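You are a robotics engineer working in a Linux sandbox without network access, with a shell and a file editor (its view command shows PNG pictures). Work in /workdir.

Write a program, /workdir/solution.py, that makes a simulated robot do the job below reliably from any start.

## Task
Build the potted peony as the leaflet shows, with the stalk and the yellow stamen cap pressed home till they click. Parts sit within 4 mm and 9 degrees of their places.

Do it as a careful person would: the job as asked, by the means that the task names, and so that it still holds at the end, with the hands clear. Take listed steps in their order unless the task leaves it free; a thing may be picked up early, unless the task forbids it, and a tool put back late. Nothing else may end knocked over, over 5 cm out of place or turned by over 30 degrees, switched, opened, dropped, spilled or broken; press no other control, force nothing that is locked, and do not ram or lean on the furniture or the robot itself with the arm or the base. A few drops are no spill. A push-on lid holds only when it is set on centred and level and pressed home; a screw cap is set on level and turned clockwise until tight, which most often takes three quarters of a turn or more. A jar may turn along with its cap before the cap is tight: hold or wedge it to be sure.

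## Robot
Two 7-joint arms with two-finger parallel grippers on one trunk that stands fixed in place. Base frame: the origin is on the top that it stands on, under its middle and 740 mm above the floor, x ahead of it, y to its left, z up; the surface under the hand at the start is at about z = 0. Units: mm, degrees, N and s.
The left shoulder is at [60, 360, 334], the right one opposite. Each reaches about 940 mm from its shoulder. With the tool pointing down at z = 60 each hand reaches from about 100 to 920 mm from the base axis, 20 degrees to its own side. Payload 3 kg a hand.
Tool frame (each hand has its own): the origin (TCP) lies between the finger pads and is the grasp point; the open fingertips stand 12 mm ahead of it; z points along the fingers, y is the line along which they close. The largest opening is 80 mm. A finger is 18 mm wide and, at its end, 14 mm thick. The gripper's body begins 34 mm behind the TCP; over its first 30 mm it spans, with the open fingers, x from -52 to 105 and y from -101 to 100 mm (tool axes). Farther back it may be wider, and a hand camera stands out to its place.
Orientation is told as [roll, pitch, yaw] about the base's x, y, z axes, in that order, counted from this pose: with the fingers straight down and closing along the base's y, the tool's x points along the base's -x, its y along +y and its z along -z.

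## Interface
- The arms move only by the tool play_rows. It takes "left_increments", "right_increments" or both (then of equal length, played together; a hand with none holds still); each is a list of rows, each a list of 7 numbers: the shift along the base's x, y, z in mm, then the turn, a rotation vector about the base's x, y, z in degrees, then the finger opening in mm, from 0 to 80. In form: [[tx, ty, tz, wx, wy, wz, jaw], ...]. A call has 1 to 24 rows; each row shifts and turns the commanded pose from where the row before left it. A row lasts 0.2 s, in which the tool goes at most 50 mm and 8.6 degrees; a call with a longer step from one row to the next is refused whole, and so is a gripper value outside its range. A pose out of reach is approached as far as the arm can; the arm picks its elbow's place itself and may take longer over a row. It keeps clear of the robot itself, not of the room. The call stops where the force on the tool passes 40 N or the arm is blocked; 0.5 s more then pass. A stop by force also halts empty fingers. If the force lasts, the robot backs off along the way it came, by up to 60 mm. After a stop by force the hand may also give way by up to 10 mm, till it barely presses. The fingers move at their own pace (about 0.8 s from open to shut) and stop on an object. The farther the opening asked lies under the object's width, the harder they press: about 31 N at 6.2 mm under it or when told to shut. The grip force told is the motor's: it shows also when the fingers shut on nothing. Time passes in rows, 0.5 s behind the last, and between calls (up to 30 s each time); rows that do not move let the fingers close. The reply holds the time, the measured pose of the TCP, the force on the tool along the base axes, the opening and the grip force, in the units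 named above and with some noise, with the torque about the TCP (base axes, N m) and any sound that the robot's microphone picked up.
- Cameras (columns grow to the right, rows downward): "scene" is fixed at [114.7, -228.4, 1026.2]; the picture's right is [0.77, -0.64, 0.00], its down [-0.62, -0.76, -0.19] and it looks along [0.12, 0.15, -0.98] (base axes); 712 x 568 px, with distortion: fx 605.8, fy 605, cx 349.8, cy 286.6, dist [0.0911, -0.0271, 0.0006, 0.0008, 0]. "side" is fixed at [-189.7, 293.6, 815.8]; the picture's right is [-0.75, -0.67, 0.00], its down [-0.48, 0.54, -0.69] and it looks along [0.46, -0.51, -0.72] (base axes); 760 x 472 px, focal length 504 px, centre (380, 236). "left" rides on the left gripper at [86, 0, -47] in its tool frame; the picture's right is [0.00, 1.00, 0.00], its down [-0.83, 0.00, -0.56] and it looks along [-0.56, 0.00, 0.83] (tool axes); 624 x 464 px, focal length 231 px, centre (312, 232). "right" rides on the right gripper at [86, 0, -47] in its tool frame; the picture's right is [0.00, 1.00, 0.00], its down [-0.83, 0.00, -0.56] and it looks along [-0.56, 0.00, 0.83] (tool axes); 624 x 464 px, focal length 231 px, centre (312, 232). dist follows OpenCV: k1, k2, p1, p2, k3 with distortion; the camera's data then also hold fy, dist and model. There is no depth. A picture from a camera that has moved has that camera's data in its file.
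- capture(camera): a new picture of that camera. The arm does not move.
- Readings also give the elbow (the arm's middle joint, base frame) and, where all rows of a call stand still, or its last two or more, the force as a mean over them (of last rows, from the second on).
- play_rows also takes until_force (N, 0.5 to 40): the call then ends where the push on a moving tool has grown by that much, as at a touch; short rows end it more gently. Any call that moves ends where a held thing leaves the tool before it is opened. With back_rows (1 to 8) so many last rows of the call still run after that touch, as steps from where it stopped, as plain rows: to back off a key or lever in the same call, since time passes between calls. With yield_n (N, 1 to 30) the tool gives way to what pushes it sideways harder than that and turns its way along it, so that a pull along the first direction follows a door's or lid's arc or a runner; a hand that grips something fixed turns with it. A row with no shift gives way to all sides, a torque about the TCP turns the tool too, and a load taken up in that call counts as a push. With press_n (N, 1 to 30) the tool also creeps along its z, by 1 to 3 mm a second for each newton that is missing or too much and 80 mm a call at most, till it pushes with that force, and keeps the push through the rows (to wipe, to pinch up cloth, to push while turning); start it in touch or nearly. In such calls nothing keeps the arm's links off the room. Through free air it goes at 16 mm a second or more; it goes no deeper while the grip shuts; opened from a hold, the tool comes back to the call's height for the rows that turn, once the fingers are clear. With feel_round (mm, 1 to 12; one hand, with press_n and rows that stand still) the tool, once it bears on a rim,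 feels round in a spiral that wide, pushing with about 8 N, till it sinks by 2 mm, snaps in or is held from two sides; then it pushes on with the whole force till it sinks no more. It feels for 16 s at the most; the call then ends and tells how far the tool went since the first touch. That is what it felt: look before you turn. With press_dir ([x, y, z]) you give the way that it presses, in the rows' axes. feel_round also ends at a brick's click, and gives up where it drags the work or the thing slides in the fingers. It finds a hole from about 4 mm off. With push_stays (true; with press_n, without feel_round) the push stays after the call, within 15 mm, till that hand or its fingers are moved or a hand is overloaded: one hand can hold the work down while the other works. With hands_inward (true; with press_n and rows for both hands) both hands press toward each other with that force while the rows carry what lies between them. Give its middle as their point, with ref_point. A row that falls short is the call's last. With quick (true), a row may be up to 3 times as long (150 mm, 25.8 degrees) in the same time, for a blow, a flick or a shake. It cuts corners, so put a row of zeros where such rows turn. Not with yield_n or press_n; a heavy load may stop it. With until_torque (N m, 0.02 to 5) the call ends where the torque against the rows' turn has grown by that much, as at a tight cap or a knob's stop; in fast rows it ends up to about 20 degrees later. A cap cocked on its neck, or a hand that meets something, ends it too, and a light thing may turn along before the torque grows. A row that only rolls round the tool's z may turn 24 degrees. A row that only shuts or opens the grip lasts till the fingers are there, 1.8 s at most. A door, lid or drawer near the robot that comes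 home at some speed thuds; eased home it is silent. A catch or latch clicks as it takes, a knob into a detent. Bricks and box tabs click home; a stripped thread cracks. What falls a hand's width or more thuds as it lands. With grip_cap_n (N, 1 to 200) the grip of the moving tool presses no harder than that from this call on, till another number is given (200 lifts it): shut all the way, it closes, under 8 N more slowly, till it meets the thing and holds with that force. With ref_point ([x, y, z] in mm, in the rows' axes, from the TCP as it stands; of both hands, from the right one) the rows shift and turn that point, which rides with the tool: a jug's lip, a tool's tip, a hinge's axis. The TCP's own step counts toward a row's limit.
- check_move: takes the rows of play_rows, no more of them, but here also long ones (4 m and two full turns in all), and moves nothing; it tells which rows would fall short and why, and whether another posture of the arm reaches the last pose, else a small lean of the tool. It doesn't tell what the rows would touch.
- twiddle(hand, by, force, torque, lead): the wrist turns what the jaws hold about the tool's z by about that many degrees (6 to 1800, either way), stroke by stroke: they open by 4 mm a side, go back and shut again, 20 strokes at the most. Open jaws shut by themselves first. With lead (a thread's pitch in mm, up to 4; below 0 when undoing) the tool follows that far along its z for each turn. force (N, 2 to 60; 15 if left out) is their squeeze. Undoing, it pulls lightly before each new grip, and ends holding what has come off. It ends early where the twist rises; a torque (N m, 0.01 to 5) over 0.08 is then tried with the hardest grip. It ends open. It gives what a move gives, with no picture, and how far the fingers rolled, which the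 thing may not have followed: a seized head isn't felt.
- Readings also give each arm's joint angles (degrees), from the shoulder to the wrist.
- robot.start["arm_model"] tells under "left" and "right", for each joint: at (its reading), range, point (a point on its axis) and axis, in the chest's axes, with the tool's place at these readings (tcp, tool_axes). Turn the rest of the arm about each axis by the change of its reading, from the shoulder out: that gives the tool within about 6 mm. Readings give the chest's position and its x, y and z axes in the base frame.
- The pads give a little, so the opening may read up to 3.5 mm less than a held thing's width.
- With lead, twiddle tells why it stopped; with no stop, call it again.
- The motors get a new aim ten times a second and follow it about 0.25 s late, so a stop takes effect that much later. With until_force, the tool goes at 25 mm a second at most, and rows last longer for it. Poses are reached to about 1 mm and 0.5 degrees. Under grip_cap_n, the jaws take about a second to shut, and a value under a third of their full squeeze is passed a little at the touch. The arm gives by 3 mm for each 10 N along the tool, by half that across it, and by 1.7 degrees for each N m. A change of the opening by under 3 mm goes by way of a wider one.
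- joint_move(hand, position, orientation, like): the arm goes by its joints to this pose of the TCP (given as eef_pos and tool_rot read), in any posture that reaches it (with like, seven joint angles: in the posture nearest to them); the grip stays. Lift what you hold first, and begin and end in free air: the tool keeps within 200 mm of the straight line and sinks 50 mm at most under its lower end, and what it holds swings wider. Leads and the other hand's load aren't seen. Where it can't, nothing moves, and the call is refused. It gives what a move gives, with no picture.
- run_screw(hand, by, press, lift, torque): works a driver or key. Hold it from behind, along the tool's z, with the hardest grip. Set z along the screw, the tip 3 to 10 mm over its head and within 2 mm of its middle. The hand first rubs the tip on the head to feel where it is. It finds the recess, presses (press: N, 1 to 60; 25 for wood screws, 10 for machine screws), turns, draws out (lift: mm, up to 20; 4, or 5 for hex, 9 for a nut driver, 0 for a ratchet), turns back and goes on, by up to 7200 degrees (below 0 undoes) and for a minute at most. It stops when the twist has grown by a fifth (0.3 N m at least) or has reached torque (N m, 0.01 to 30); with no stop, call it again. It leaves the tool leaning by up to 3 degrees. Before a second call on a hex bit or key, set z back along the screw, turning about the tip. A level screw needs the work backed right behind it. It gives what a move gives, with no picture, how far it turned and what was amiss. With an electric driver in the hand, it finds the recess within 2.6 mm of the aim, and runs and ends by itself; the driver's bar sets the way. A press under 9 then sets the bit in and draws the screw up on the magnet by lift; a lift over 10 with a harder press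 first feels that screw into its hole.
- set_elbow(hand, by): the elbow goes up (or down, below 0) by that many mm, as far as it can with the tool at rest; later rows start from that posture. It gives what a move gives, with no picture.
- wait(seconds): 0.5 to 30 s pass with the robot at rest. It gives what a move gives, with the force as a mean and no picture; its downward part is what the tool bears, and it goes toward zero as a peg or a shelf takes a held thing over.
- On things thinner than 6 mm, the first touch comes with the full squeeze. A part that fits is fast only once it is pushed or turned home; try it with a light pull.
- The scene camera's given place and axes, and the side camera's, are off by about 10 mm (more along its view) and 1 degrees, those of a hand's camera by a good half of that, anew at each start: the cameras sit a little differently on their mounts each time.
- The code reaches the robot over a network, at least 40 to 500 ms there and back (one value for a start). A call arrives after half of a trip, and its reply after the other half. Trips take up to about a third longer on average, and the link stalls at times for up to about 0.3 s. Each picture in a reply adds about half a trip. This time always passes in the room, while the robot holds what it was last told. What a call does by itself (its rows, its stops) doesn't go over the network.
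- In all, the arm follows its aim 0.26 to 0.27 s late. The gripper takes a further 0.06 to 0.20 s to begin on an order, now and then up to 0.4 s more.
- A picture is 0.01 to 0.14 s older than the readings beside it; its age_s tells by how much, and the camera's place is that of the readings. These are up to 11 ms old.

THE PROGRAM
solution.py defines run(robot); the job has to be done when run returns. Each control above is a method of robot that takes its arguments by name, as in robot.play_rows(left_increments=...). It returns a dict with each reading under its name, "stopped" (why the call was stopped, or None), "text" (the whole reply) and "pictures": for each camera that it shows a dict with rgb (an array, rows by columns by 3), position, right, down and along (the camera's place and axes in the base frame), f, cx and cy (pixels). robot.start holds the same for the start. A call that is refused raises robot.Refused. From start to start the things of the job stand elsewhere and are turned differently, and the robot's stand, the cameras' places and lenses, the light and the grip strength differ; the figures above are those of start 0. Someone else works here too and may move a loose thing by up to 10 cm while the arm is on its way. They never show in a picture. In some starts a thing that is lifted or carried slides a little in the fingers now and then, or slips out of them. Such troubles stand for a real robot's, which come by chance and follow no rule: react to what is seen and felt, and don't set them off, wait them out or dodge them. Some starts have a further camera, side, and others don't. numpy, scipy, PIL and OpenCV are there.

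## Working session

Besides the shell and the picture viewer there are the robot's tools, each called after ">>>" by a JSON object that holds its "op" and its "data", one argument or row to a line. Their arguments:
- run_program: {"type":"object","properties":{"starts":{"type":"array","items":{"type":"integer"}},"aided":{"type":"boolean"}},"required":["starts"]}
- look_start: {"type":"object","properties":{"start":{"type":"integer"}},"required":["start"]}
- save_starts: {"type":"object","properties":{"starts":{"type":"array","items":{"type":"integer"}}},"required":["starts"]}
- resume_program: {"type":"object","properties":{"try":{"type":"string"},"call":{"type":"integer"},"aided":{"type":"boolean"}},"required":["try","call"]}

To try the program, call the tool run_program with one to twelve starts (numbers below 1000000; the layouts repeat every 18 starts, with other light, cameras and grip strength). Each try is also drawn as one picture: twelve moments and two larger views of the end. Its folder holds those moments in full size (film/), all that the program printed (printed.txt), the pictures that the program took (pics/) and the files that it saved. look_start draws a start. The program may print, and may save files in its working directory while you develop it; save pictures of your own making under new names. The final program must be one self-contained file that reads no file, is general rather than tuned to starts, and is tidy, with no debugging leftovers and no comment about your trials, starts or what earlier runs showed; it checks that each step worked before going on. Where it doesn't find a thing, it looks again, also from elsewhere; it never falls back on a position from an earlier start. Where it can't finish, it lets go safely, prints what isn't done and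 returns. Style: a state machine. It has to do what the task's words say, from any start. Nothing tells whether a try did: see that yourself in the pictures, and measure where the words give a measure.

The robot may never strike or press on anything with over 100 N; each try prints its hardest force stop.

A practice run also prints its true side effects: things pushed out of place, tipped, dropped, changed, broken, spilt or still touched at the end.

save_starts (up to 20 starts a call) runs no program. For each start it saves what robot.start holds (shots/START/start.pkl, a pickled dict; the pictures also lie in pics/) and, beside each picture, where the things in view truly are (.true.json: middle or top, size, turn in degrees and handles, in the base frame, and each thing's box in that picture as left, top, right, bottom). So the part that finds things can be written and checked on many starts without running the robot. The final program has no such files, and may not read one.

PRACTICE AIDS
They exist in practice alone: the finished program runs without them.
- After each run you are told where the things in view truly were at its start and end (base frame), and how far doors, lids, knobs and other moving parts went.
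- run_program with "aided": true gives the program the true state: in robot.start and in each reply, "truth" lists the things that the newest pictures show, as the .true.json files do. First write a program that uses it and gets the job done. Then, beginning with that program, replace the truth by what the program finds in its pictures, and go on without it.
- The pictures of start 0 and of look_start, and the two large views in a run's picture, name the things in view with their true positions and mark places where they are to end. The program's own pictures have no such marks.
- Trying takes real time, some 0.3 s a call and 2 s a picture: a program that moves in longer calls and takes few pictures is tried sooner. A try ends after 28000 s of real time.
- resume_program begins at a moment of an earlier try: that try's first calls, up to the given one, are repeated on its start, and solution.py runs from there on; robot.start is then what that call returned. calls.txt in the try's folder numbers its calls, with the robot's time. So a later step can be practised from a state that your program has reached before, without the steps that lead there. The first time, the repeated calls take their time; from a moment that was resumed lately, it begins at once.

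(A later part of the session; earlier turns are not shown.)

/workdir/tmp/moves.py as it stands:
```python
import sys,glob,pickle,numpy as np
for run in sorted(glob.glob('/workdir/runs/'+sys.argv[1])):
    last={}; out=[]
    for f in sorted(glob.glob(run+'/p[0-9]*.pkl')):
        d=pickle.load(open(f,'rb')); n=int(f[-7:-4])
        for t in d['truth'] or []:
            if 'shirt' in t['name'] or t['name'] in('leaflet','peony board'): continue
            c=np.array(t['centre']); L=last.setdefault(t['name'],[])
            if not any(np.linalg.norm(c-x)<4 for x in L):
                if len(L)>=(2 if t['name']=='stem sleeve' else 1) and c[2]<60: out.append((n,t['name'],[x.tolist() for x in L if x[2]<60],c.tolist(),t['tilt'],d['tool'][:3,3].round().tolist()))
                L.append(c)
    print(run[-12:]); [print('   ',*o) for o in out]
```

>>> {"op": "run_program", "data": {
  "starts": [17,2,7,9],
  "aided": true
}}

```text
start 17: the program ran to its end; ended at 1093 s after 687 calls; force stops 0; side effects: none; picture: runs/017_start17/film.png
truly, at the start (base frame, mm): weighted pot middle [345.0, 0.0, 41.0], turned -90.0 degrees; large leaf spray middle [431.0, 180.0, 18.0], turned -90.0 degrees; stem sleeve middle [261.0, 289.0, 13.0], turned 170.0 degrees; small leaf spray middle [462.0, 43.0, 18.0], turned -19.0 degrees; stem sleeve middle [386.0, -241.0, 21.0], turned 6.0 degrees; calyx middle [248.0, 78.0, 15.0], turned -113.0 degrees; large petal ring middle [435.0, -140.0, 24.0], turned -90.0 degrees; medium petal ring middle [298.0, -185.0, 24.0], turned -170.0 degrees; small petal ring middle [155.0, 8.0, 14.0], turned -29.0 degrees; flower stalk middle [482.0, -251.0, 113.0], turned -90.0 degrees; stamen cap middle [440.0, -233.0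, 18.0], turned -87.0 degrees; leaflet middle [625.0, 0.0, 133.0], turned -90.0 degrees; teal t-shirt middle [493.0, -472.0, 26.0]; shirt basket middle [495.0, -480.0, 30.0], turned -90.0 degrees; folded teal t-shirt middle [450.0, 415.0, 31.0], turned -89.0 degrees; peony board middle [365.0, 0.0, 18.0], turned -90.0 degrees
truly, at the end (base frame, mm): weighted pot middle [345.0, 0.0, 41.0], turned -90.0 degrees; large leaf spray middle [359.0, 7.0, 110.0], turned 23.0 degrees; stem sleeve middle [345.0, 0.0, 169.0], turned 143.0 degrees; small leaf spray middle [355.0, -7.0, 150.0], turned -37.0 degrees; stem sleeve middle [345.0, 0.0, 128.0], turned 81.0 degrees; calyx middle [343.0, 0.0, 189.0], turned -169.0 degrees; large petal ring middle [345.0, 0.0, 212.0], turned -45.0 degrees; medium petal ring middle [345.0, -1.0, 228.0], turned 122.0 degrees; small petal ring middle [345.0, 1.0, 241.0], turned -74.0 degrees; flower stalk middle [345.0, 0.0, 149.0], turned -60.0 degrees; stamen cap middle [345.0, 0.0, 255.0], turned 63.0 degrees; folded teal t-shirt middle [450.0, 415.0, 31.0], turned -89.0 degrees; folded teal t-shirt middle [460.0, 419.0, 10.0], turned -91.0 degrees; teal t-shirt middle [493.0, -472.0, 26.0]; shirt basket middle [495.0, -480.0, 30.0], turned -90.0 degrees
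11.19  -38.17   55.87  156.51 -144.09   -1.53   40.  ] [ 1.51  0.57 -2.37  1.19  4.19  1.23 -5.6 ]
[961.0 c607]   fit [97, 98] [0.83 0.8 ] [69. 69.] [104.] [346.    0.2 227.5] z[-0.019 -0.022  1.   ]
[961.0 c607]   seat [ 0.68  0.48 -0.77] 1.64 -0.24
[961.0 c607] next_part ['small petal ring'] left cpu 189
[961.0 c607] find ['stamen cap'] left cpu 189
[975.9 c614]   fit [99, 100] [1.01 0.93] [77. 78.] [105. 105. 106. 106.] [ 440.1 -233.1    7.9] z[-0.008 -0.005  1.   ]
[975.9 c614] pick ['stamen cap'] right cpu 193
[986.8 c619]   still at [0.77] [116] [0. 0. 0.]
[992.9 c624]   shut 14.50 15 [-0.35  0.12  0.51] 0.55
[994.2 c625] carry ['stamen cap'] right cpu 194
[1001.5 c628] aim ['stamen cap'] right cpu 194
[1007.8 c634]   fit [102, 103] [0.56 0.64] [42. 42.] [25.] [345.1   0.5   9.3] z[0. 0. 1.]
[1007.8 c634]   fit [102, 103] [0.56 0.78] [55. 44.] [43. 43. 42. 43.] [345.8   0.4 316.9] z[0.035 0.024 0.999]
[1007.8 c634]   eyes [(81, 128), (42, 126)]
[1007.8 c634]   in hand [-0.19 -0.12 -1.18] tilt 2.45 tcp r,h 1.07 21.79 lean 2.45 was 0.00
[1007.8 c634]   plant [-0.13  0.79  1.53] [345.17   0.56 255.25]
[1007.8 c634] thread ['stamen cap'] right cpu 197
[1015.3 c639]   threaded 5 4.75 [-0.1, -0.1, 0.1] 14.60
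[1015.3 c639] release ['stamen cap'] right cpu 197
[1018.4 c642] check ['stamen cap'] right cpu 197
[1028.6 c651]   fit [104, 105] [0.73 0.71] [80. 80.] [70.] [344.6   0.3 246.6] z[ 0.008 -0.005  1.   ]
[1028.6 c651]   seat [-0.53 -0.23  0.84] 0.55 -0.10
[1028.6 c651] press_cap ['stamen cap'] right cpu 199
[1044.7 c659]   pressed [0.73 0.84 3.45] [-0.8, 0.1, 7.1]
stamen cap: it did not click
[1046.0 c660] recover ['stamen cap'] right cpu 199
[1046.0 c660] check ['stamen cap'] right cpu 199
[1056.9 c666] joints off left [  69.4   -32.93  -22.38  152.93 -145.02    1.45  100.  ] [ 1.9  -0.77 -2.62  0.97  4.12  1.05 -5.7 ]
[1057.7 c668]   fit [106, 107] [0.68 0.84] [79. 80.] [78.] [345.2   0.5 246.4] z[-0.029  0.012  1.   ]
[1057.7 c668]   seat [ 0.03 -0.03  0.61] 1.79 -0.19
[1057.7 c668] press_cap ['stamen cap'] right cpu 201
[1072.6 c676] heard snap
[1072.6 c676]   pressed [0.83 0.64 2.55] [-0.7, -0.1, 7.2]
[1073.9 c677] check ['stamen cap'] right cpu 201
[1088.5 c686]   fit [108, 109] [0.61 0.81] [79. 80.] [69.] [344.6  -0.2 245.5] z[-0.002  0.036  0.999]
[1088.5 c686]   seat [-0.53 -0.81 -0.28] 2.07 -0.22
[1088.5 c686] next_part ['stamen cap'] right cpu 203
[1088.5 c686] finish [] right cpu 203
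The peony is built.
[1092.5 c687] cpu 201.46 pictures 109

start 2: the program ran to its end; ended at 800 s after 440 calls; force stops 0; side effects: none; picture: runs/017_start2/film.png
truly, at the start (base frame, mm): weighted pot middle [345.0, 0.0, 41.0], turned -90.0 degrees; large leaf spray middle [431.0, 180.0, 18.0], turned -90.0 degrees; stem sleeve middle [333.0, -109.0, 21.0], turned 6.0 degrees; small leaf spray middle [287.0, 134.0, 18.0], turned 159.0 degrees; stem sleeve middle [135.0, 129.0, 13.0], turned 2.0 degrees; calyx middle [459.0, 57.0, 15.0], turned 58.0 degrees; large petal ring middle [435.0, -140.0, 24.0], turned -90.0 degrees; medium petal ring middle [204.0, -270.0, 18.0], turned -49.0 degrees; small petal ring middle [152.0, -104.0, 14.0], turned 88.0 degrees; flower stalk middle [482.0, -251.0, 113.0], turned -90.0 degrees; stamen cap middle [195.0, 137.0, 10.0], turned -98.0 degrees; teal t-shirt middle [493.0, -472.0, 26.0]; shirt basket middle [495.0, -480.0, 30.0], turned -90.0 degrees; leaflet middle [625.0, 0.0, 133.0], turned -90.0 degrees; folded teal t-shirt middle [450.0, 415.0, 31.0], turned -89.0 degrees; folded teal t-shirt middle [460.0, 420.0, 10.0], turned -91.0 degrees
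truly, at the end (base frame, mm): weighted pot middle [345.0, 0.0, 41.0], turned -90.0 degrees; large leaf spray middle [346.0, -16.0, 110.0], turned -89.0 degrees; stem sleeve middle [345.0, -1.0, 129.0], turned 40.0 degrees; small leaf spray middle [345.0, 11.0, 151.0], turned 90.0 degrees; stem sleeve middle [345.0, 0.0, 170.0], turned 21.0 degrees; calyx middle [459.0, 57.0, 15.0], turned 58.0 degrees; large petal ring middle [435.0, -140.0, 24.0], turned -90.0 degrees; medium petal ring middle [204.0, -270.0, 18.0], turned -49.0 degrees; small petal ring middle [152.0, -104.0, 14.0], turned 88.0 degrees; flower stalk middle [345.0, 0.0, 149.0], turned -60.0 degrees; stamen cap middle [195.0, 137.0, 10.0], turned -98.0 degrees; folded teal t-shirt middle [450.0, 415.0, 31.0], turned -89.0 degrees; teal t-shirt middle [493.0, -472.0, 26.0]; folded teal t-shirt middle [460.0, 420.0, 10.0], turned -91.0 degrees; shirt basket middle [495.0, -480.0, 30.0], turned -90.0 degrees
.7  54.7   6.9] z[0.01  0.019 1.   ]
[620.1 c365] pick ['calyx'] right cpu 125
calyx: neither hand can get at it
[631.0 c368] recover ['calyx'] right cpu 126
[631.0 c368] find ['calyx'] right cpu 126
[646.2 c377]   fit [64, 65] [0.85 0.94] [80. 80.] [179. 179. 179. 179.] [457.8  55.    6.7] z[0.001 0.005 1.   ]
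[646.2 c377] pick ['calyx'] right cpu 130
calyx: neither hand can get at it
[654.5 c379] recover ['calyx'] right cpu 130
[654.5 c379] find ['calyx'] right cpu 130
[667.6 c387]   fit [66, 67] [0.9  0.98] [80. 80.] [194. 194. 194. 194.] [457.5  54.7   6.6] z[0.014 0.015 1.   ]
[667.6 c387] pick ['calyx'] right cpu 136
calyx: neither hand can get at it
[676.5 c389] recover ['calyx'] right cpu 136
[676.5 c389] find ['calyx'] right cpu 136
[689.8 c397]   fit [68, 69] [0.91 0.94] [80. 80.] [185. 185. 185. 185.] [457.8  54.9   7.3] z[0.004 0.007 1.   ]
[689.8 c397] pick ['calyx'] left cpu 143
calyx: neither hand can get at it
[701.3 c398] recover ['calyx'] left cpu 143
[701.3 c398] find ['calyx'] left cpu 143
[713.9 c407]   fit [70, 71] [0.9  0.74] [80. 80.] [170. 170. 170. 170.] [457.7  54.9   7. ] z[0.014 0.014 1.   ]
[713.9 c407] pick ['calyx'] left cpu 149
calyx: neither hand can get at it
[723.2 c408] recover ['calyx'] left cpu 149
[723.2 c408] find ['calyx'] left cpu 149
[734.6 c413] joints off left [  24.75    7.36    5.58  127.93   17.62   57.89 -203.59] [-5.45  0.24  5.52 -0.13 -0.92 -0.09  0.59]
[736.6 c416]   fit [72, 73] [0.92 0.91] [80. 80.] [189. 189. 190. 190.] [457.8  55.1   6.8] z[0.001 0.009 1.   ]
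[736.6 c416] pick ['calyx'] left cpu 156
calyx: neither hand can get at it
[747.9 c417] recover ['calyx'] left cpu 156
[747.9 c417] find ['calyx'] left cpu 156
[762.7 c426]   fit [74, 75] [0.81 0.75] [80. 80.] [157. 157. 157. 157.] [457.8  54.7   6.9] z[0.006 0.004 1.   ]
[762.7 c426] pick ['calyx'] right cpu 163
calyx: neither hand can get at it
[774.7 c428] recover ['calyx'] right cpu 164
[774.7 c428] find ['calyx'] right cpu 164
[777.5 c429] joints off right [  9.3    7.24  43.06 118.43 -22.41 119.93 -21.67] [ 5.4  -0.74 -5.46  0.17  0.21 -0.33 -0.83]
[790.1 c438]   fit [76, 77] [0.91 1.04] [80. 80.] [193. 193. 193. 193.] [457.9  54.5   6.5] z[0.003 0.023 1.   ]
[790.1 c438] pick ['calyx'] right cpu 168
calyx: neither hand can get at it
[799.8 c440] recover ['calyx'] right cpu 169
[799.8 c440] finish ['calyx'] right cpu 169
Not done: calyx, large petal ring, medium petal ring, small petal ring, stamen cap
[799.8 c440] cpu 167.34 pictures 77

start 7: the program ran to its end; ended at 1044 s after 617 calls; force stops 0; side effects: none; picture: runs/017_start7/film.png
truly, at the start (base frame, mm): weighted pot middle [213.0, -67.0, 40.0], turned -167.0 degrees; large leaf spray middle [431.0, 180.0, 18.0], turned -90.0 degrees; stem sleeve middle [287.0, 100.0, 21.0], turned 21.0 degrees; small leaf spray middle [258.0, 280.0, 12.0], turned -94.0 degrees; stem sleeve middle [191.0, 110.0, 13.0], turned 54.0 degrees; calyx middle [434.0, 2.0, 15.0], turned 94.0 degrees; large petal ring middle [435.0, -140.0, 24.0], turned -90.0 degrees; medium petal ring middle [272.0, -276.0, 24.0], turned -34.0 degrees; small petal ring middle [149.0, 180.0, 14.0], turned 148.0 degrees; flower stalk middle [481.0, -251.0, 113.0], turned -90.0 degrees; stamen cap middle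 [306.0, -146.0, 18.0], turned 43.0 degrees; leaflet middle [625.0, 0.0, 133.0], turned -90.0 degrees; teal t-shirt middle [493.0, -472.0, 26.0]; shirt basket middle [495.0, -480.0, 30.0], turned -90.0 degrees; folded teal t-shirt middle [450.0, 415.0, 31.0], turned -89.0 degrees
truly, at the end (base frame, mm): weighted pot middle [247.0, -46.0, 41.0], turned -171.0 degrees; large leaf spray middle [262.0, -39.0, 110.0], turned 25.0 degrees; stem sleeve middle [247.0, -45.0, 128.0], turned -49.0 degrees; small leaf spray middle [257.0, -52.0, 150.0], turned -36.0 degrees; stem sleeve middle [248.0, -45.0, 169.0], turned 173.0 degrees; calyx middle [246.0, -44.0, 189.0], turned 137.0 degrees; large petal ring middle [248.0, -45.0, 212.0], turned 67.0 degrees; medium petal ring middle [248.0, -46.0, 228.0], turned -103.0 degrees; small petal ring middle [248.0, -46.0, 241.0], turned 163.0 degrees; flower stalk middle [247.0, -46.0, 149.0], turned -45.0 degrees; stamen cap middle [247.0, -46.0, 255.0], turned 58.0 degrees; folded teal t-shirt middle [450.0, 415.0, 31.0], turned -89.0 degrees; folded teal t-shirt middle [460.0, 419.0, 10.0], turned -91.0 degrees; teal t-shirt middle [493.0, -472.0, 26.0]; shirt basket middle [495.0, -480.0, 30.0], turned -90.0 degrees
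.27 tcp r,h 1.19 25.77 lean 16.27 was 15.00
[895.3 c531]   plant [ 0.25 -0.42 -1.54] [247.5  -46.08 253.73]
[895.3 c531] thread ['small petal ring'] left cpu 151
[904.0 c536]   threaded 18 17.40 [0.2, 0.3, 0.4] 54.60
[904.0 c536] release ['small petal ring'] left cpu 151
[907.7 c539] check ['small petal ring'] left cpu 151
[919.7 c548]   fit [86, 87] [0.87 0.73] [69. 69.] [82.] [246.8 -46.2 227.3] z[0.028 0.008 1.   ]
[919.7 c548]   seat [-0.68 -0.13 -0.9 ] 1.68 -0.12
[919.7 c548] next_part ['small petal ring'] left cpu 152
[919.7 c548] find ['stamen cap'] left cpu 152
[931.0 c553] joints off right [ 27.81   1.04  15.86 157.76 118.1    2.6  -75.  ] [ 5.19  0.06 -5.26 -0.16  0.8   0.2  -1.  ]
[931.9 c555]   fit [88, 89] [0.97 0.99] [77. 78.] [97. 97. 97. 97.] [ 306.1 -146.1    8.3] z[-0.002  0.002  1.   ]
[931.9 c555] pick ['stamen cap'] right cpu 157
[948.4 c561]   still at [0.75] [116] [0. 0. 0.]
[955.9 c567]   shut 14.50 15 [-0.92  0.16 -0.89] 14.89
[957.5 c568] carry ['stamen cap'] right cpu 158
[959.3 c570] refused it found no way there; nothing moved
[966.5 c574] aim ['stamen cap'] right cpu 159
[979.3 c582]   fit [91, 92] [0.58 0.47] [42. 42.] [19.] [247.5 -46.6   8. ] z[0. 0. 1.]
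[979.3 c582]   fit [91, 92] [0.69 0.64] [49. 56.] [ 25.  25.  25. -23.] [248.3 -46.6 317.1] z[-0.025  0.052  0.998]
[979.3 c582]   eyes [(143, 136), (77, 137)]
[979.3 c582]   in hand [ 0.12 -0.29 -1.62] tilt 3.13 tcp r,h 0.64 21.47 lean 18.06 was 15.00
[979.3 c582]   plant [ 0.04 -0.48  0.23] [247.54 -46.56 253.96]
[979.3 c582] thread ['stamen cap'] right cpu 162
[988.0 c587]   threaded 5 5.13 [0.0, -0.4, 0.1] 14.50
[988.0 c587] release ['stamen cap'] right cpu 162
[991.5 c590] check ['stamen cap'] right cpu 162
[1003.0 c598]   fit [93, 94] [0.71 0.73] [80. 80.] [64.] [247.5 -46.6 246.3] z[-0.018  0.022  1.   ]
[1003.0 c598]   seat [-0.04 -0.02  1.88] 1.62 -0.13
[1003.0 c598] press_cap ['stamen cap'] right cpu 163
[1019.1 c606] heard snap
[1019.1 c606]   pressed [-0.04  0.76  3.64] [-1.4, -1.9, 11.0]
[1020.6 c607] check ['stamen cap'] right cpu 164
[1031.2 c611] joints off left [  50.8   -26.84   -0.13  150.81 -139.61   -9.28 -175.  ] [-0.3   0.24  2.03 -1.21 -6.29 -0.32  7.5 ]
[1039.8 c616]   fit [95, 96] [0.72 0.83] [80. 79.] [75.] [246.9 -46.4 246. ] z[-0.02   0.06   0.998]
[1039.8 c616]   seat [-0.62  0.2   1.52] 3.63 -0.09
[1039.8 c616] next_part ['stamen cap'] right cpu 165
[1039.8 c616] finish [] right cpu 165
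The peony is built.
[1043.6 c617] cpu 163.55 pictures 96

start 9: the program ran to its end; ended at 1069 s after 549 calls; force stops 0; side effects: none; picture: runs/017_start9/film.png
truly, at the start (base frame, mm): weighted pot middle [345.0, 0.0, 41.0], turned -90.0 degrees; large leaf spray middle [431.0, 180.0, 18.0], turned -90.0 degrees; stem sleeve middle [245.0, 79.0, 21.0], turned -89.0 degrees; small leaf spray middle [260.0, 256.0, 18.0], turned 158.0 degrees; stem sleeve middle [429.0, -21.0, 21.0], turned -60.0 degrees; calyx middle [250.0, -29.0, 15.0], turned 36.0 degrees; large petal ring middle [435.0, -140.0, 24.0], turned -90.0 degrees; medium petal ring middle [219.0, -327.0, 16.0], turned 35.0 degrees; small petal ring middle [161.0, -10.0, 14.0], turned 164.0 degrees; flower stalk middle [482.0, -251.0, 113.0], turned -90.0 degrees; stamen cap middle [207.0, -136.0, 8.0], turned 93.0 degrees; leaflet middle [625.0, 0.0, 133.0], turned -90.0 degrees; teal t-shirt middle [493.0, -472.0, 26.0]; shirt basket middle [495.0, -480.0, 30.0], turned -90.0 degrees; folded teal t-shirt middle [450.0, 415.0, 31.0], turned -89.0 degrees; folded teal t-shirt middle [460.0, 420.0, 10.0], turned -91.0 degrees
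truly, at the end (base frame, mm): weighted pot middle [345.0, 0.0, 41.0], turned -90.0 degrees; large leaf spray middle [351.0, -15.0, 110.0], turned -72.0 degrees; stem sleeve middle [345.0, 0.0, 170.0], turned 145.0 degrees; small leaf spray middle [357.0, -2.0, 151.0], turned -12.0 degrees; stem sleeve middle [345.0, -1.0, 129.0], turned -115.0 degrees; calyx middle [250.0, -29.0, 15.0], turned 36.0 degrees; large petal ring middle [435.0, -140.0, 24.0], turned -90.0 degrees; medium petal ring middle [219.0, -327.0, 16.0], turned 35.0 degrees; small petal ring middle [161.0, -10.0, 14.0], turned 164.0 degrees; flower stalk middle [345.0, 0.0, 149.0], turned -45.0 degrees; stamen cap middle [207.0, -136.0, 8.0], turned 93.0 degrees; teal t-shirt middle [493.0, -472.0, 26.0]; folded teal t-shirt middle [450.0, 415.0, 31.0], turned -89.0 degrees; shirt basket middle [495.0, -480.0, 30.0], turned -90.0 degrees; folded teal t-shirt middle [460.0, 420.0, 10.0], turned -91.0 degrees
[888.0 c471] find ['calyx'] left cpu 166
[906.2 c481]   fit [90, 91] [0.85 0.85] [80. 80.] [180. 180. 180. 180.] [248.2 -29.7   7.1] z[-0.015 -0.004  1.   ]
[906.2 c481] pick ['calyx'] left cpu 173
calyx: neither hand can get at it
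[921.0 c484] recover ['calyx'] left cpu 174
[921.0 c484] find ['calyx'] left cpu 174
[938.8 c495]   fit [92, 93] [0.81 0.68] [80. 80.] [152. 152. 152. 152.] [247.8 -29.8   7.5] z[-0.007  0.002  1.   ]
[938.8 c495] pick ['calyx'] right cpu 180
calyx: neither hand can get at it
[953.2 c499] recover ['calyx'] right cpu 181
[953.2 c499] find ['calyx'] right cpu 181
[961.2 c501] joints off right [ 103.88    2.19  -22.27  156.52  122.68    5.59 -190.15] [-9.68 -0.19  9.57  0.08 -1.18 -0.19  0.65]
[962.4 c502] joints off right [ 102.97    3.04  -23.22  156.66  121.95    5.21 -190.  ] [-9.97 -0.14  9.62 -0.26  0.85 -0.41 -1.1 ]
[969.8 c507] joints off right [ 106.03   -3.76  -35.82  155.25   35.65   31.95 -172.11] [-6.53  0.26  6.62 -0.05  0.85  0.15 -0.89]
[971.9 c508] joints off right [ 112.42   -3.82  -46.49  150.17  -12.08   53.39 -165.  ] [-5.12  0.12  5.19  0.13  0.48 -0.19 -0.2 ]
[972.9 c510]   fit [94, 95] [0.87 0.96] [80. 80.] [186. 186. 186. 186.] [247.9 -30.    8. ] z[0.009 0.006 1.   ]
[972.9 c510] pick ['calyx'] right cpu 188
calyx: neither hand can get at it
[985.6 c512] recover ['calyx'] right cpu 188
[985.6 c512] find ['calyx'] right cpu 188
[1004.1 c523]   fit [96, 97] [0.86 0.67] [80. 80.] [159. 159. 159. 159.] [248.  -30.    7.5] z[-0.009  0.002  1.   ]
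[1004.1 c523] pick ['calyx'] right cpu 195
calyx: neither hand can get at it
[1017.4 c526] recover ['calyx'] right cpu 196
[1017.4 c526] find ['calyx'] right cpu 196
[1021.3 c527] joints off left [ 92.39   3.35 -34.26 114.15  30.69  93.07 -88.1 ] [-14.99  -0.25  15.26  -0.15  -0.59  -0.07   0.3 ]
[1032.1 c534]   fit [98, 99] [0.92 0.87] [80. 80.] [185. 185. 185. 185.] [247.9 -29.8   7.3] z[ 0.005 -0.     1.   ]
[1032.1 c534] pick ['calyx'] left cpu 200
calyx: neither hand can get at it
[1042.3 c537] recover ['calyx'] left cpu 201
[1042.3 c537] find ['calyx'] left cpu 201
[1057.2 c546]   fit [100, 101] [0.85 0.81] [80. 80.] [183. 183. 183. 183.] [247.9 -29.9   7.3] z[-0.006  0.005  1.   ]
[1057.2 c546] pick ['calyx'] left cpu 206
calyx: neither hand can get at it
[1068.8 c549] recover ['calyx'] left cpu 207
[1068.8 c549] finish ['calyx'] left cpu 207
Not done: calyx, large petal ring, medium petal ring, small petal ring, stamen cap
[1068.8 c549] cpu 205.74 pictures 101
```

```bash
cd /workdir && for s in 17 7 2 9; do echo == $s; grep -v "fit \[\|cpu \|joints off\|eyes\|spot\|still at" runs/017_start$s/printed.txt | grep -v "neither" | cut -c1-150 | head -75; done
```

```text
== 17
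[5.5 c6] mat 0.38 [367.5   2.5   0. ] z[0. 0. 1.] -1.00
[65.4 c57] calibration 7224 0.48 [ 2.34 -2.13  4.29 -0.22 -0.31 -1.31 -5.67 -0.42 10.4  -0.03 -0.69 -0.19]
[65.4 c57] mat 0.44 [365.   0.   0.] z[0. 0. 1.] 0.00
[128.1 c82]   shut 7.50 7.50 [-0.39 -0.21  0.11] 1.40
[143.9 c92]   in hand [ 0.95 -0.19 -0.71] tilt 0.44 tcp r,h 0.82 199.19 lean 0.44 was 0.00
[143.9 c92]   plant [-0.07 -0.16 -0.32] [344.82  -0.27 253.6 ]
[152.2 c96] heard snap
[152.2 c96]   threaded 29 28.29 [0.2, 0.0, 0.8] 7.50
[165.5 c107]   seat [0.16 0.31 0.61] 0.07 -0.18
[193.0 c124]   shut 33.70 34 [-1.31  1.1  -0.13] 0.46
[200.4 c128] no route
[200.4 c129] refused it found no way there; nothing moved
[231.7 c143]   in hand [-1.26  0.7  -1.02] tilt 0.29 tcp r,h 40.77 18.92 lean 0.39 was 0.00
[231.7 c143]   plant [ 0.08  0.18 -0.18] [345.02  -0.1  254.03]
[245.0 c148]   threaded 35 35.55 [-0.5, -0.1, -0.6] 33.40
[246.0 c149] heard thud
[260.2 c161]   seat [ 0.46  0.14 -0.76] 0.22 22.26
[286.8 c178]   shut 12.40 13.50 [-0.15 -0.2   0.22] 14.76
[301.3 c188]   in hand [0.66 0.25 0.19] tilt 0.28 tcp r,h 0.79 20.51 lean 15.21 was 15.00
[301.3 c188]   plant [-0.19  0.13  0.05] [344.83   0.04 254.08]
[309.4 c193]   threaded 35 35.29 [0.4, -0.6, 0.5] 12.40
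[310.6 c194] heard thud
[325.2 c205]   seat [ 0.5  -0.85 -0.68] 0.71 -0.32
[352.1 c223]   shut 24.50 25 [ 0.48 -0.79 -0.32] 28.00
[368.2 c235]   in hand [-0.48  0.46 -1.52] tilt 0.89 tcp r,h 29.72 19.10 lean 27.68 was 28.00
[368.2 c235]   plant [-0.04  0.32 -0.37] [344.79   0.36 253.71]
[379.3 c240]   threaded 35 36.01 [-0.1, 0.7, 0.9] 24.50
[395.5 c253]   seat [ 0.32 -0.81 -0.27] 0.62 82.78
[435.1 c277]   shut 13.30 13.50 [-0.52 -0.56  0.66] 15.25
[436.4 c279] refused it found no way there; nothing moved
[442.6 c282] heard thud
[442.6 c282] STOPPED joint_move stopped (left hand): the held thing left the tool; the commanded pose is now the measured one None
upper sleeve: the left arm was stopped on its way: stopped (left hand): the held thing left the tool; the commanded pose is now the measured one
[472.8 c311] refused it found no way there; nothing moved
[478.1 c313] refused it found no way there; nothing moved
[479.5 c315] refused it found no way there; nothing moved
[480.5 c317] refused it found no way there; nothing moved
[505.8 c334]   shut 12.70 14 [-0.33 -0.69  0.28] 35.37
[522.2 c344]   in hand [ 0.85  0.18 -1.31] tilt 1.82 tcp r,h 8.37 19.49 lean 56.76 was 55.00
[522.2 c344]   plant [ 0.36 -0.11  0.2 ] [345.15   0.25 253.91]
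[529.6 c348]   threaded 35 34.70 [0.2, -0.1, -0.9] 12.70
[545.9 c360]   seat [-0.42 -0.17 -0.52] 0.10 -0.03
[629.1 c405]   shut 45.20 46 [-0.86 -0.35  0.49] 14.37
[634.9 c409] refused it found no way there; nothing moved
[634.9 c410] refused it found no way there; nothing moved
[637.4 c413] refused it found no way there; nothing moved
[648.0 c419] refused it found no way there; nothing moved
[650.0 c421] refused it found no way there; nothing moved
[667.6 c433]   in hand [-0.78  0.19  0.88] tilt 12.20 tcp r,h 5.35 15.52 lean 4.76 was 15.00
[667.6 c433]   plant [ 0.12 -0.22  0.2 ] [345.27   0.03 254.11]
[678.4 c436]   threaded 35 34.93 [-0.5, -0.5, 0.1] 44.60
[697.1 c448]   seat [-0.48  0.39 -0.99] 0.15 47.46
[728.3 c468]   shut 14.30 11 [-0.12  0.29  1.48] 31.11
[746.4 c481]   in hand [0.09 6.4  0.63] tilt 2.35 tcp r,h 48.75 27.52 lean 45.84 was 48.00
[746.4 c481]   plant [-0.37 -0.14 -0.47] [344.91  -0.11 253.64]
[755.5 c486]   threaded 35 35.26 [0.0, -1.0, 0.9] 12.60
[770.4 c499]   seat [-0.26  0.35 -0.46] 1.19 -0.18
[810.5 c519]   shut 13.20 11 [0.11 0.03 0.24] 25.43
[823.1 c529]   in hand [-0.65  7.53 -0.73] tilt 7.83 tcp r,h 38.64 28.06 lean 38.42 was 43.00
[823.1 c529]   plant [0.23 0.09 0.24] [345.13  -0.02 253.87]
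[831.8 c534]   threaded 25 25.13 [-0.3, -0.6, -0.9] 11.30
[844.4 c546]   seat [-0.24 -0.47 -0.86] 0.43 -0.27
[893.3 c574]   shut 54.70 53.50 [1.29 0.5  0.4 ] 1.08
[894.7 c575] no route
[910.6 c583] no route
[910.6 c583] no route
[927.2 c588]   in hand [-0.44 -0.16 -0.24] tilt 1.16 tcp r,h 0.93 23.85 lean 1.06 was 0.00
[927.2 c588]   plant [ 0.16 -0.21 -0.15] [345.29  -0.23 253.72]
[935.3 c593]   threaded 18 17.77 [0.2, 0.0, -0.5] 53.80
[961.0 c607]   seat [ 0.68  0.48 -0.77] 1.64 -0.24
[992.9 c624]   shut 14.50 15 [-0.35  0.12  0.51] 0.55
[1007.8 c634]   in hand [-0.19 -0.12 -1.18] tilt 2.45 tcp r,h 1.07 21.79 lean 2.45 was 0.00
[1007.8 c634]   plant [-0.13  0.79  1.53] [345.17   0.56 255.25]
[1015.3 c639]   threaded 5 4.75 [-0.1, -0.1, 0.1] 14.60
[1028.6 c651]   seat [-0.53 -0.23  0.84] 0.55 -0.10
== 7
[6.2 c6] mat 0.25 [362.5  -2.5   0. ] z[0. 0. 1.] 1.00
[72.5 c57] calibration 7715 0.48 [-3.52 -3.82 -6.19  0.99 -0.21 -0.09  3.04 -3.49 -1.97 -1.33  0.08 -0.27]
[72.5 c57] mat 0.39 [365.   0.   0.] z[0. 0. 1.] 0.00
[134.9 c71]   pushed [ 0.64 -0.12 -0.49] [-1.9, -1.6, 0.4]
[136.6 c73] refused it found no way there; nothing moved
[138.6 c75] refused it found no way there; nothing moved
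[139.9 c77] refused it found no way there; nothing moved
[180.6 c102]   shut 7.40 7.50 [ 0.34 -0.57 -0.48] 1.46
[196.8 c113]   in hand [-0.27  0.34 -0.96] tilt 0.29 tcp r,h 0.85 199.04 lean 0.39 was 0.00
[196.8 c113]   plant [-0.4   0.3   0.05] [246.89 -46.18 253.97]
[206.7 c118] heard snap
[206.7 c118]   threaded 29 28.40 [-0.2, 0.5, -2.0] 7.40
[227.1 c131]   seat [0.08 0.25 0.04] 0.08 0.11
large leaf spray: it is not where it was seen
[275.4 c153]   shut 33.60 34 [ 0.36 -0.66  0.69] 0.11
[281.8 c157] refused it found no way there; nothing moved
[283.9 c159] refused it found no way there; nothing moved
[303.0 c171]   in hand [0.66 0.08 0.21] tilt 0.12 tcp r,h 42.94 20.14 lean 0.12 was 0.00
[303.0 c171]   plant [ 0.29  0.32 -0.17] [247.27 -45.91 253.84]
[315.0 c175]   threaded 35 35.88 [-0.5, -0.7, 0.1] 33.60
[316.3 c176] heard thud
[330.9 c187]   seat [ 0.37  0.16 -0.39] 0.07 23.97
[365.3 c206]   shut 13.10 13.50 [ 0.46 -0.45 -0.87] 0.47
[378.6 c216]   in hand [ 2.08 -0.24 -0.48] tilt 1.20 tcp r,h 1.68 20.06 lean 1.20 was 0.00
[378.6 c216]   plant [-0.17  0.2  -0.91] [247.1  -45.7  252.93]
[387.6 c221]   threaded 35 34.29 [0.5, -0.5, -0.1] 13.10
[388.7 c222] heard thud
[402.2 c232]   seat [-0.04 -0.08  0.14] 1.65 0.06
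[442.4 c253]   shut 24.30 25 [-0.95 -0.19 -0.26] 8.87
[461.5 c266]   in hand [ 1.03 -0.03 -0.21] tilt 0.49 tcp r,h 29.94 19.57 lean 0.49 was 0.00
[461.5 c266]   plant [ 0.07 -0.4   0.97] [247.16 -46.1  253.91]
[473.4 c271]   threaded 35 34.28 [0.6, 0.1, -0.7] 24.30
[492.0 c285]   seat [-0.01  0.72 -0.52] 0.53 83.93
[540.7 c308]   shut 13.20 13.50 [ 0.18  1.3  -0.48] 0.24
[546.2 c312] refused it found no way there; nothing moved
[546.2 c313] refused it found no way there; nothing moved
[563.1 c324]   in hand [ 0.66 -0.07 -1.38] tilt 0.09 tcp r,h 0.56 19.22 lean 0.09 was 0.00
[563.1 c324]   plant [-0.1   0.21 -0.61] [247.06 -45.9  253.3 ]
[571.4 c328]   threaded 35 34.92 [-1.0, -1.3, 0.0] 13.20
[592.7 c344]   seat [-0.16 -0.    0.15] 0.47 -0.03
[620.6 c360]   shut 44.40 46 [ 0.56  0.63 -0.44] 0.74
[637.1 c371]   in hand [-0.1  -1.06 -0.97] tilt 1.35 tcp r,h 3.87 14.05 lean 1.35 was 0.00
[637.1 c371]   plant [ 0.04 -0.08 -0.1 ] [247.11 -45.97 253.2 ]
[648.4 c376]   threaded 35 34.96 [0.4, -0.3, -0.3] 44.50
[669.8 c391]   seat [0.66 0.11 0.  ] 0.70 65.08
[696.3 c407]   shut 12.60 11 [0.11 0.96 1.67] 30.39
[700.7 c410] refused it found no way there; nothing moved
[712.3 c419]   in hand [-0.12 -4.7   1.73] tilt 10.08 tcp r,h 49.58 27.56 lean 48.46 was 48.00
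[712.3 c419]   plant [-0.21 -0.24  0.07] [246.89 -46.21 253.28]
[720.5 c422]   threaded 35 34.34 [-0.4, -0.8, -0.7] 9.80
[739.8 c435]   seat [-0.58 -0.39 -0.26] 1.83 -0.03
[778.7 c457]   shut 13.50 11 [0.89 0.06 0.27] 25.69
[786.5 c460] refused it found no way there; nothing moved
[801.2 c470]   in hand [-1.02 -8.02 -0.97] tilt 7.20 tcp r,h 38.97 27.66 lean 38.22 was 43.00
[801.2 c470]   plant [0.36 0.55 2.  ] [247.25 -45.66 255.28]
[811.2 c475]   threaded 25 25.23 [-0.4, -0.6, 0.8] 12.10
[832.8 c487]   seat [ 0.05 -1.29 -2.16] 0.85 -0.01
[855.1 c498] refused it found no way there; nothing moved
[857.5 c500] refused it found no way there; nothing moved
[857.5 c501] refused it found no way there; nothing moved
[858.9 c503] refused it found no way there; nothing moved
[860.1 c505] refused it found no way there; nothing moved
[869.5 c513]   shut 54.60 53.50 [ 1.34 -0.15  2.56] 15.60
[873.4 c516] refused it found no way there; nothing moved
[873.4 c517] refused it found no way there; nothing moved
[877.1 c520] refused it found no way there; nothing moved
[895.3 c531]   in hand [ 0.08 -0.24  1.98] tilt 1.27 tcp r,h 1.19 25.77 lean 16.27 was 15.00
[895.3 c531]   plant [ 0.25 -0.42 -1.54] [247.5  -46.08 253.73]
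[904.0 c536]   threaded 18 17.40 [0.2, 0.3, 0.4] 54.60
[919.7 c548]   seat [-0.68 -0.13 -0.9 ] 1.68 -0.12
[955.9 c567]   shut 14.50 15 [-0.92  0.16 -0.89] 14.89
[959.3 c570] refused it found no way there; nothing moved
[979.3 c582]   in hand [ 0.12 -0.29 -1.62] tilt 3.13 tcp r,h 0.64 21.47 lean 18.06 was 15.00
[979.3 c582]   plant [ 0.04 -0.48  0.23] [247.54 -46.56 253.96]
[988.0 c587]   threaded 5 5.13 [0.0, -0.4, 0.1] 14.50
== 2
[9.5 c8] mat 0.34 [367.5  -2.5   0. ] z[0. 0. 1.] 1.00
[72.5 c59] calibration 7310 0.54 [-1.34 -1.76 -5.62 -0.49  0.73 -0.25  0.79 -3.03 10.8   0.64 -0.75  0.74]
[72.5 c59] mat 0.45 [365.   0.   0.] z[0. 0. 1.] 0.00
[137.3 c84]   shut 7.10 7.50 [ 0.   -0.63 -0.29] 0.48
[158.0 c96]   in hand [ 1.61 -0.41 -1.47] tilt 0.47 tcp r,h 0.42 198.53 lean 0.47 was 0.00
[158.0 c96]   plant [-0.28 -0.29 -0.02] [344.69  -0.03 253.84]
[166.4 c100] heard snap
[166.4 c100]   threaded 29 28.18 [-0.7, 0.6, -3.1] 7.10
[180.8 c111]   seat [0.47 0.24 0.34] 0.11 0.32
[209.2 c127]   shut 33.40 34 [-0.12  0.48  0.16] 0.21
[220.9 c132] no route
[235.2 c139] refused it found no way there; nothing moved
[236.8 c141] refused it found no way there; nothing moved
[245.9 c147]   in hand [-0.45  0.81 -0.63] tilt 0.59 tcp r,h 41.77 19.79 lean 0.59 was 0.00
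[245.9 c147]   plant [ 0.19  0.09 -0.27] [345.03   0.38 253.91]
[260.8 c152]   threaded 35 33.60 [0.7, 0.2, 0.5] 33.40
[262.3 c153] heard thud
[280.0 c166]   seat [-0.12 -0.24 -0.96] 0.54 29.79
[316.4 c187]   shut 12.80 13.50 [ 0.48 -0.46 -1.16] 14.95
[327.4 c193] refused it found no way there; nothing moved
[330.3 c195] refused it found no way there; nothing moved
[347.8 c207]   in hand [-1.32 -0.3  -2.8 ] tilt 4.09 tcp r,h 0.59 18.23 lean 19.02 was 15.00
[347.8 c207]   plant [-0.15 -0.48 -0.41] [344.88  -0.1  253.5 ]
[356.4 c212]   threaded 35 35.92 [-0.1, 0.0, 0.5] 12.80
[379.6 c225]   seat [-0.45 -1.89 -0.09] 1.96 0.23
[413.6 c244]   shut 24.50 25 [-0.1  -0.75 -0.34] 14.68
[428.9 c255]   in hand [-0.58  0.58 -1.17] tilt 1.26 tcp r,h 30.74 19.40 lean 13.75 was 15.00
[428.9 c255]   plant [-0.35  0.56  0.31] [344.53   0.46 253.81]
[440.5 c260]   threaded 35 35.41 [-0.5, -0.1, -0.8] 24.50
[455.4 c272]   seat [ 0.41 -0.07 -0.33] 0.17 89.29
[492.9 c294]   shut 12.40 13.50 [ 0.02 -0.04 -0.24] 0.58
[494.3 c296] refused it found no way there; nothing moved
[497.5 c299] refused it found no way there; nothing moved
[511.1 c309]   in hand [ 0.94  0.1  -0.12] tilt 0.15 tcp r,h 0.89 20.38 lean 0.15 was 0.00
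[511.1 c309]   plant [ 0.63  0.37 -0.47] [345.16   0.83 253.34]
[520.1 c314]   threaded 35 34.42 [-0.7, 0.8, 0.9] 12.40
[540.1 c327]   seat [-0.23 -0.17 -0.18] 0.40 0.30
Not done: calyx, large petal ring, medium petal ring, small petal ring, stamen cap
== 9
[6.6 c6] mat 0.43 [362.5   0.    0. ] z[0. 0. 1.] 0.00
[80.6 c57] calibration 5989 0.53 [-1.07 -6.01  9.03 -1.04 -0.81 -0.74  2.86 -0.26  7.45 -0.59  0.55  0.35]
[80.6 c57] mat 0.47 [365.   0.   0.] z[0. 0. 1.] 0.00
[152.7 c83]   shut 7.40 7.50 [ 0.69 -0.52  0.33] 2.40
[168.6 c93]   in hand [-0.2  -0.05  0.52] tilt 0.36 tcp r,h 1.09 200.52 lean 0.36 was 0.00
[168.6 c93]   plant [ 0.   -0.03  0.29] [344.88   0.06 253.89]
[179.2 c98] heard snap
[179.2 c98]   threaded 29 29.01 [-0.6, 0.9, -1.1] 7.30
[194.6 c109]   seat [-0.1  -0.27  0.03] 0.07 -0.15
large leaf spray: it has moved
large leaf spray: it is not where it was seen
[321.7 c171]   shut 33.40 34 [ 1.3   0.71 -0.82] 0.29
[333.0 c178] no route
[343.3 c182]   in hand [ 1.28 -2.36  1.43] tilt 1.57 tcp r,h 43.90 19.94 lean 1.57 was 0.00
[343.3 c182]   plant [ 0.33 -0.11 -0.48] [344.98  -0.15 253.43]
[355.9 c187]   threaded 35 35.77 [1.3, -0.8, 0.2] 33.50
[357.1 c188] heard thud
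[381.9 c202]   seat [-0.01  1.11 -0.3 ] 0.25 46.97
[416.2 c221]   shut 12.90 13.50 [ 0.82 -0.14  0.02] 14.41
[432.1 c231]   in hand [ 0.2  -0.15  0.02] tilt 1.47 tcp r,h 0.19 20.48 lean 16.36 was 15.00
[432.1 c231]   plant [-0.02  0.01  0.7 ] [344.96  -0.14 254.13]
[442.0 c236]   threaded 35 35.21 [-0.1, -0.4, -0.2] 12.90
[443.5 c237] heard thud
[458.8 c247]   seat [-0.45  0.68 -0.82] 0.44 -0.18
[499.5 c268]   shut 24.30 25 [-0.2  -0.5   0.02] 0.96
[502.8 c271] refused it found no way there; nothing moved
[521.5 c283]   in hand [-1.33 -2.93  0.51] tilt 3.71 tcp r,h 32.12 20.95 lean 3.71 was 0.00
[521.5 c283]   plant [-0.02 -0.02 -0.12] [344.93  -0.16 254.  ]
[533.6 c288]   threaded 35 34.16 [0.5, -0.3, 0.8] 24.10
[550.8 c300]   seat [ 0.56  0.3  -0.28] 0.93 106.51
[591.5 c321]   shut 12.80 13.50 [-0.57 -0.5  -0.54] 15.16
[598.8 c324] heard thud
[598.8 c324] STOPPED joint_move stopped (left hand): the held thing left the tool; the commanded pose is now the measured one None
upper sleeve: the left arm was stopped on its way: stopped (left hand): the held thing left the tool; the commanded pose is now the measured one
[680.6 c371]   shut 12.40 14 [-0.53 -0.43  0.42] 33.23
[682.2 c373] refused it found no way there; nothing moved
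[698.5 c382]   in hand [0.94 0.06 0.09] tilt 3.71 tcp r,h 10.49 23.09 lean 58.71 was 55.00
[698.5 c382]   plant [-0.01  0.32 -0.74] [344.92   0.16 253.26]
[708.4 c387]   threaded 35 34.65 [1.0, 0.9, 1.1] 12.40
[728.3 c400]   seat [-0.06 -0.25 -0.06] 0.14 -0.04
Not done: calyx, large petal ring, medium petal ring, small petal ring, stamen cap
```

View /workdir/runs/017_start17/film.png

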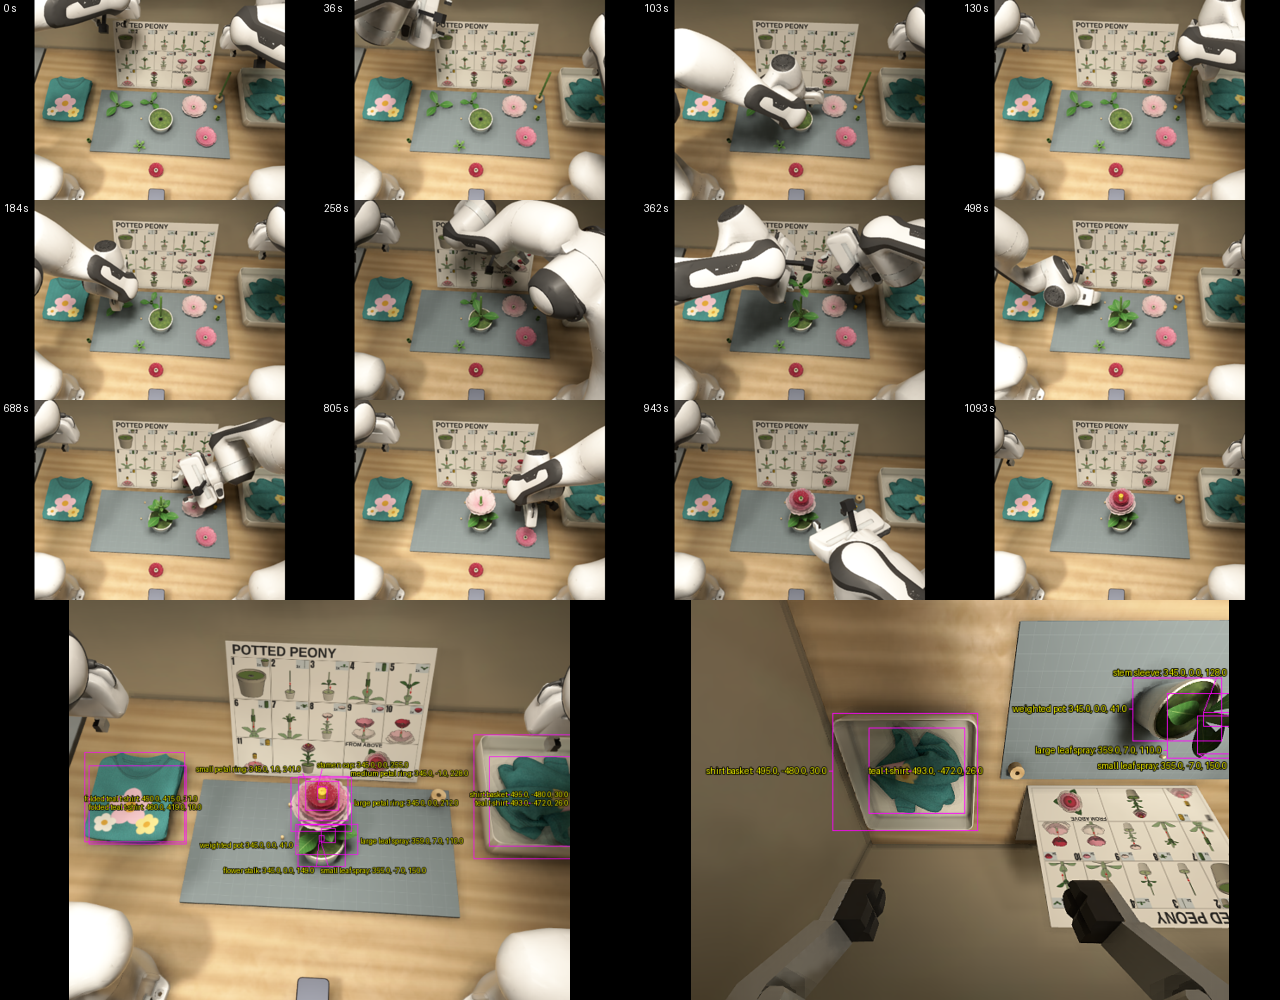

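```bash
cd /workdir && cat tmp/fake.py; ls runs/017_start2 | head -3; ls runs/017_start2 | wc -l; ls -la --time-style=full-iso runs/017_start*/printed.txt runs/017_start*/p001.pkl; du -sh runs; df -h /workdir | tail -1; python3 tmp/moves.py '017*'
```

```text
"""kinematic stand-in for the robot, to catch plain bugs offline"""
import pickle,sys,json,glob,numpy as np
def make(P,s):
    class Fake:
        class Refused(Exception): pass
        def __init__(f):
            f.start=pickle.load(open(f'/workdir/shots/{s}/start.pkl','rb')); f.K={h:P['Kinematics'](h,f.start) for h in P['HANDS']}
            f.q={h:np.array(f.start[h+'_joint angles']) for h in P['HANDS']}; f.op={h:80 for h in P['HANDS']}; f.t=0
            tr=[]
            for g in glob.glob(f'/workdir/shots/{s}/pics/*.true.json'):
                t=json.load(open(g)); tr+=t if isinstance(t,list) else t['things']
            f.start['truth']=tr
        def reply(f):
            f.t+=1; o={'stopped':None,'time':f.t}
            for h in f.q:
                T=f.K[h].tool(f.q[h]); o[h+'_eef_pos']=T[:3,3].tolist(); o[h+'_tool_rot']=P['tool_angles'](T).tolist(); o[h+'_joint angles']=f.q[h].tolist(); o[h+'_opening']=f.op[h]; o[h+'_force']=[0,0,0]
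            return o
        def joint_move(f,hand,position,orientation,like): f.q[hand]=np.array(like); return f.reply()
        def play_rows(f,**k):
            for h in f.q:
                for r in k.get(h+'_increments',[]):
                    T=f.K[h].tool(f.q[h]); T=P['pose'](T[:3,3]+r[:3],P['Rotation'].from_rotvec(r[3:6],degrees=True).as_matrix()@T[:3,:3]); q=f.K[h].follow(f.q[h],[T]); f.op[h]=r[6]
                    if q is None: print('fake: rows fell short',f.q[h].round()) if not np.array_equal(f.q[h],getattr(f,'l',0)) else 0; f.l=f.q[h]; break
                    f.q[h]=q[0]
            return f.reply()
        def capture(f,camera):
            C=f.K[camera].tool(f.q[camera])@P['LENS']; p=dict(f.start['pictures'][camera]); p.update(position=C[:3,3],right=C[:3,0],down=C[:3,1],along=C[:3,2])
            return {'pictures':{camera:p},'truth':None}
    return Fake()
if __name__=='__main__':
    P={}; exec(open('/workdir/tmp/prog.py').read(),P); s=int(sys.argv[1]); f=make(P,s)
    print(P['LENS'].round(2))
    st=[t for t in f.start['truth'] if t['name']=='flower stalk'][0]['centre']
    P['find_mat']=lambda p:P['pose']((st[0]-116,st[1]+251,0)); P['calibrate']=lambda p:dict.fromkeys(P['HANDS'],np.eye(4))
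    P['_state']['robot']=P['Spy'](f,save=False); P['_run'](P['_state']['robot'])
calls.txt
d001.pkl
d002.pkl
111
-rw-r--r-- 1 agent agent 401536 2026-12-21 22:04:56.410639055 +0000 runs/017_start17/p001.pkl
-rw-r--r-- 1 agent agent  19316 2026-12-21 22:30:30.866691939 +0000 runs/017_start17/printed.txt
-rw-r--r-- 1 agent agent 388406 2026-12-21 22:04:59.617343758 +0000 runs/017_start2/p001.pkl
-rw-r--r-- 1 agent agent  11846 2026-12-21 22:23:09.258676720 +0000 runs/017_start2/printed.txt
-rw-r--r-- 1 agent agent 400507 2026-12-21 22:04:53.109467734 +0000 runs/017_start7/p001.pkl
-rw-r--r-- 1 agent agent  17932 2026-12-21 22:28:02.298686819 +0000 runs/017_start7/printed.txt
-rw-r--r-- 1 agent agent 413982 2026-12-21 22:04:57.685948866 +0000 runs/017_start9/p001.pkl
-rw-r--r-- 1 agent agent  16009 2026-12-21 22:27:10.026685018 +0000 runs/017_start9/printed.txt
987M	runs
/dev/vda        252G  2.5G   79G   4% /
/017_start17
    52 stem sleeve [[261.0, 289.0, 13.0], [386.0, -241.0, 21.0]] [507.0, 173.0, 14.0] 90 [297.0, 214.0, 312.0]
s/017_start2
s/017_start7
    21 weighted pot [[213.0, -67.0, 40.0]] [247.0, -46.0, 41.0] 0 [214.0, -59.0, 140.0]
    30 large leaf spray [[431.0, 180.0, 18.0]] [384.0, 92.0, 18.0] 0 [469.0, 189.0, 88.0]
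s/017_start9
    30 large leaf spray [[431.0, 180.0, 18.0]] [389.0, 91.0, 18.0] 0 [466.0, 215.0, 78.0]
    65 stem sleeve [[245.0, 79.0, 21.0], [429.0, -21.0, 21.0]] [456.0, 152.0, 14.0] 90 [297.0, 214.0, 312.0]
```

```bash
cd /workdir && sed -n '274,284p' runs/017_start17/calls.txt | cut -c1-330; echo; sed -n '318,326p' runs/017_start9/calls.txt | cut -c1-330; echo; tail -8 runs/014_start1/calls.txt | cut -c1-300; grep -n "STOPPED\|shut" runs/014_start1/printed.txt | cut -c1-200
```

```text
274 433.3 s play_rows
275 434.3 s play_rows
276 435.1 s play_rows
277 436.4 s play_rows
278 438.4 s joint_move
279 440.1 s joint_move
280 442.6 s joint_move
281 443.8 s play_rows
282 446.3 s joint_move
283 447.1 s play_rows
284 447.1 s capture

318 589.1 s play_rows
319 590.5 s play_rows
320 591.5 s play_rows
321 593.2 s play_rows
322 596.4 s joint_move
323 598.8 s joint_move
324 600.2 s play_rows
325 602.7 s joint_move
326 604.9 s joint_move

187 302.6 s joint_move
188 303.9 s joint_move
189 305.3 s joint_move
190 306.6 s joint_move
191 308.0 s joint_move
192 314.5 s joint_move
193 315.9 s play_rows
194 322.8 s joint_move
3:[297.8 c3] STOPPED joint_move stopped (left hand): the held thing left the tool; the commanded pose is now the measured one None
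```

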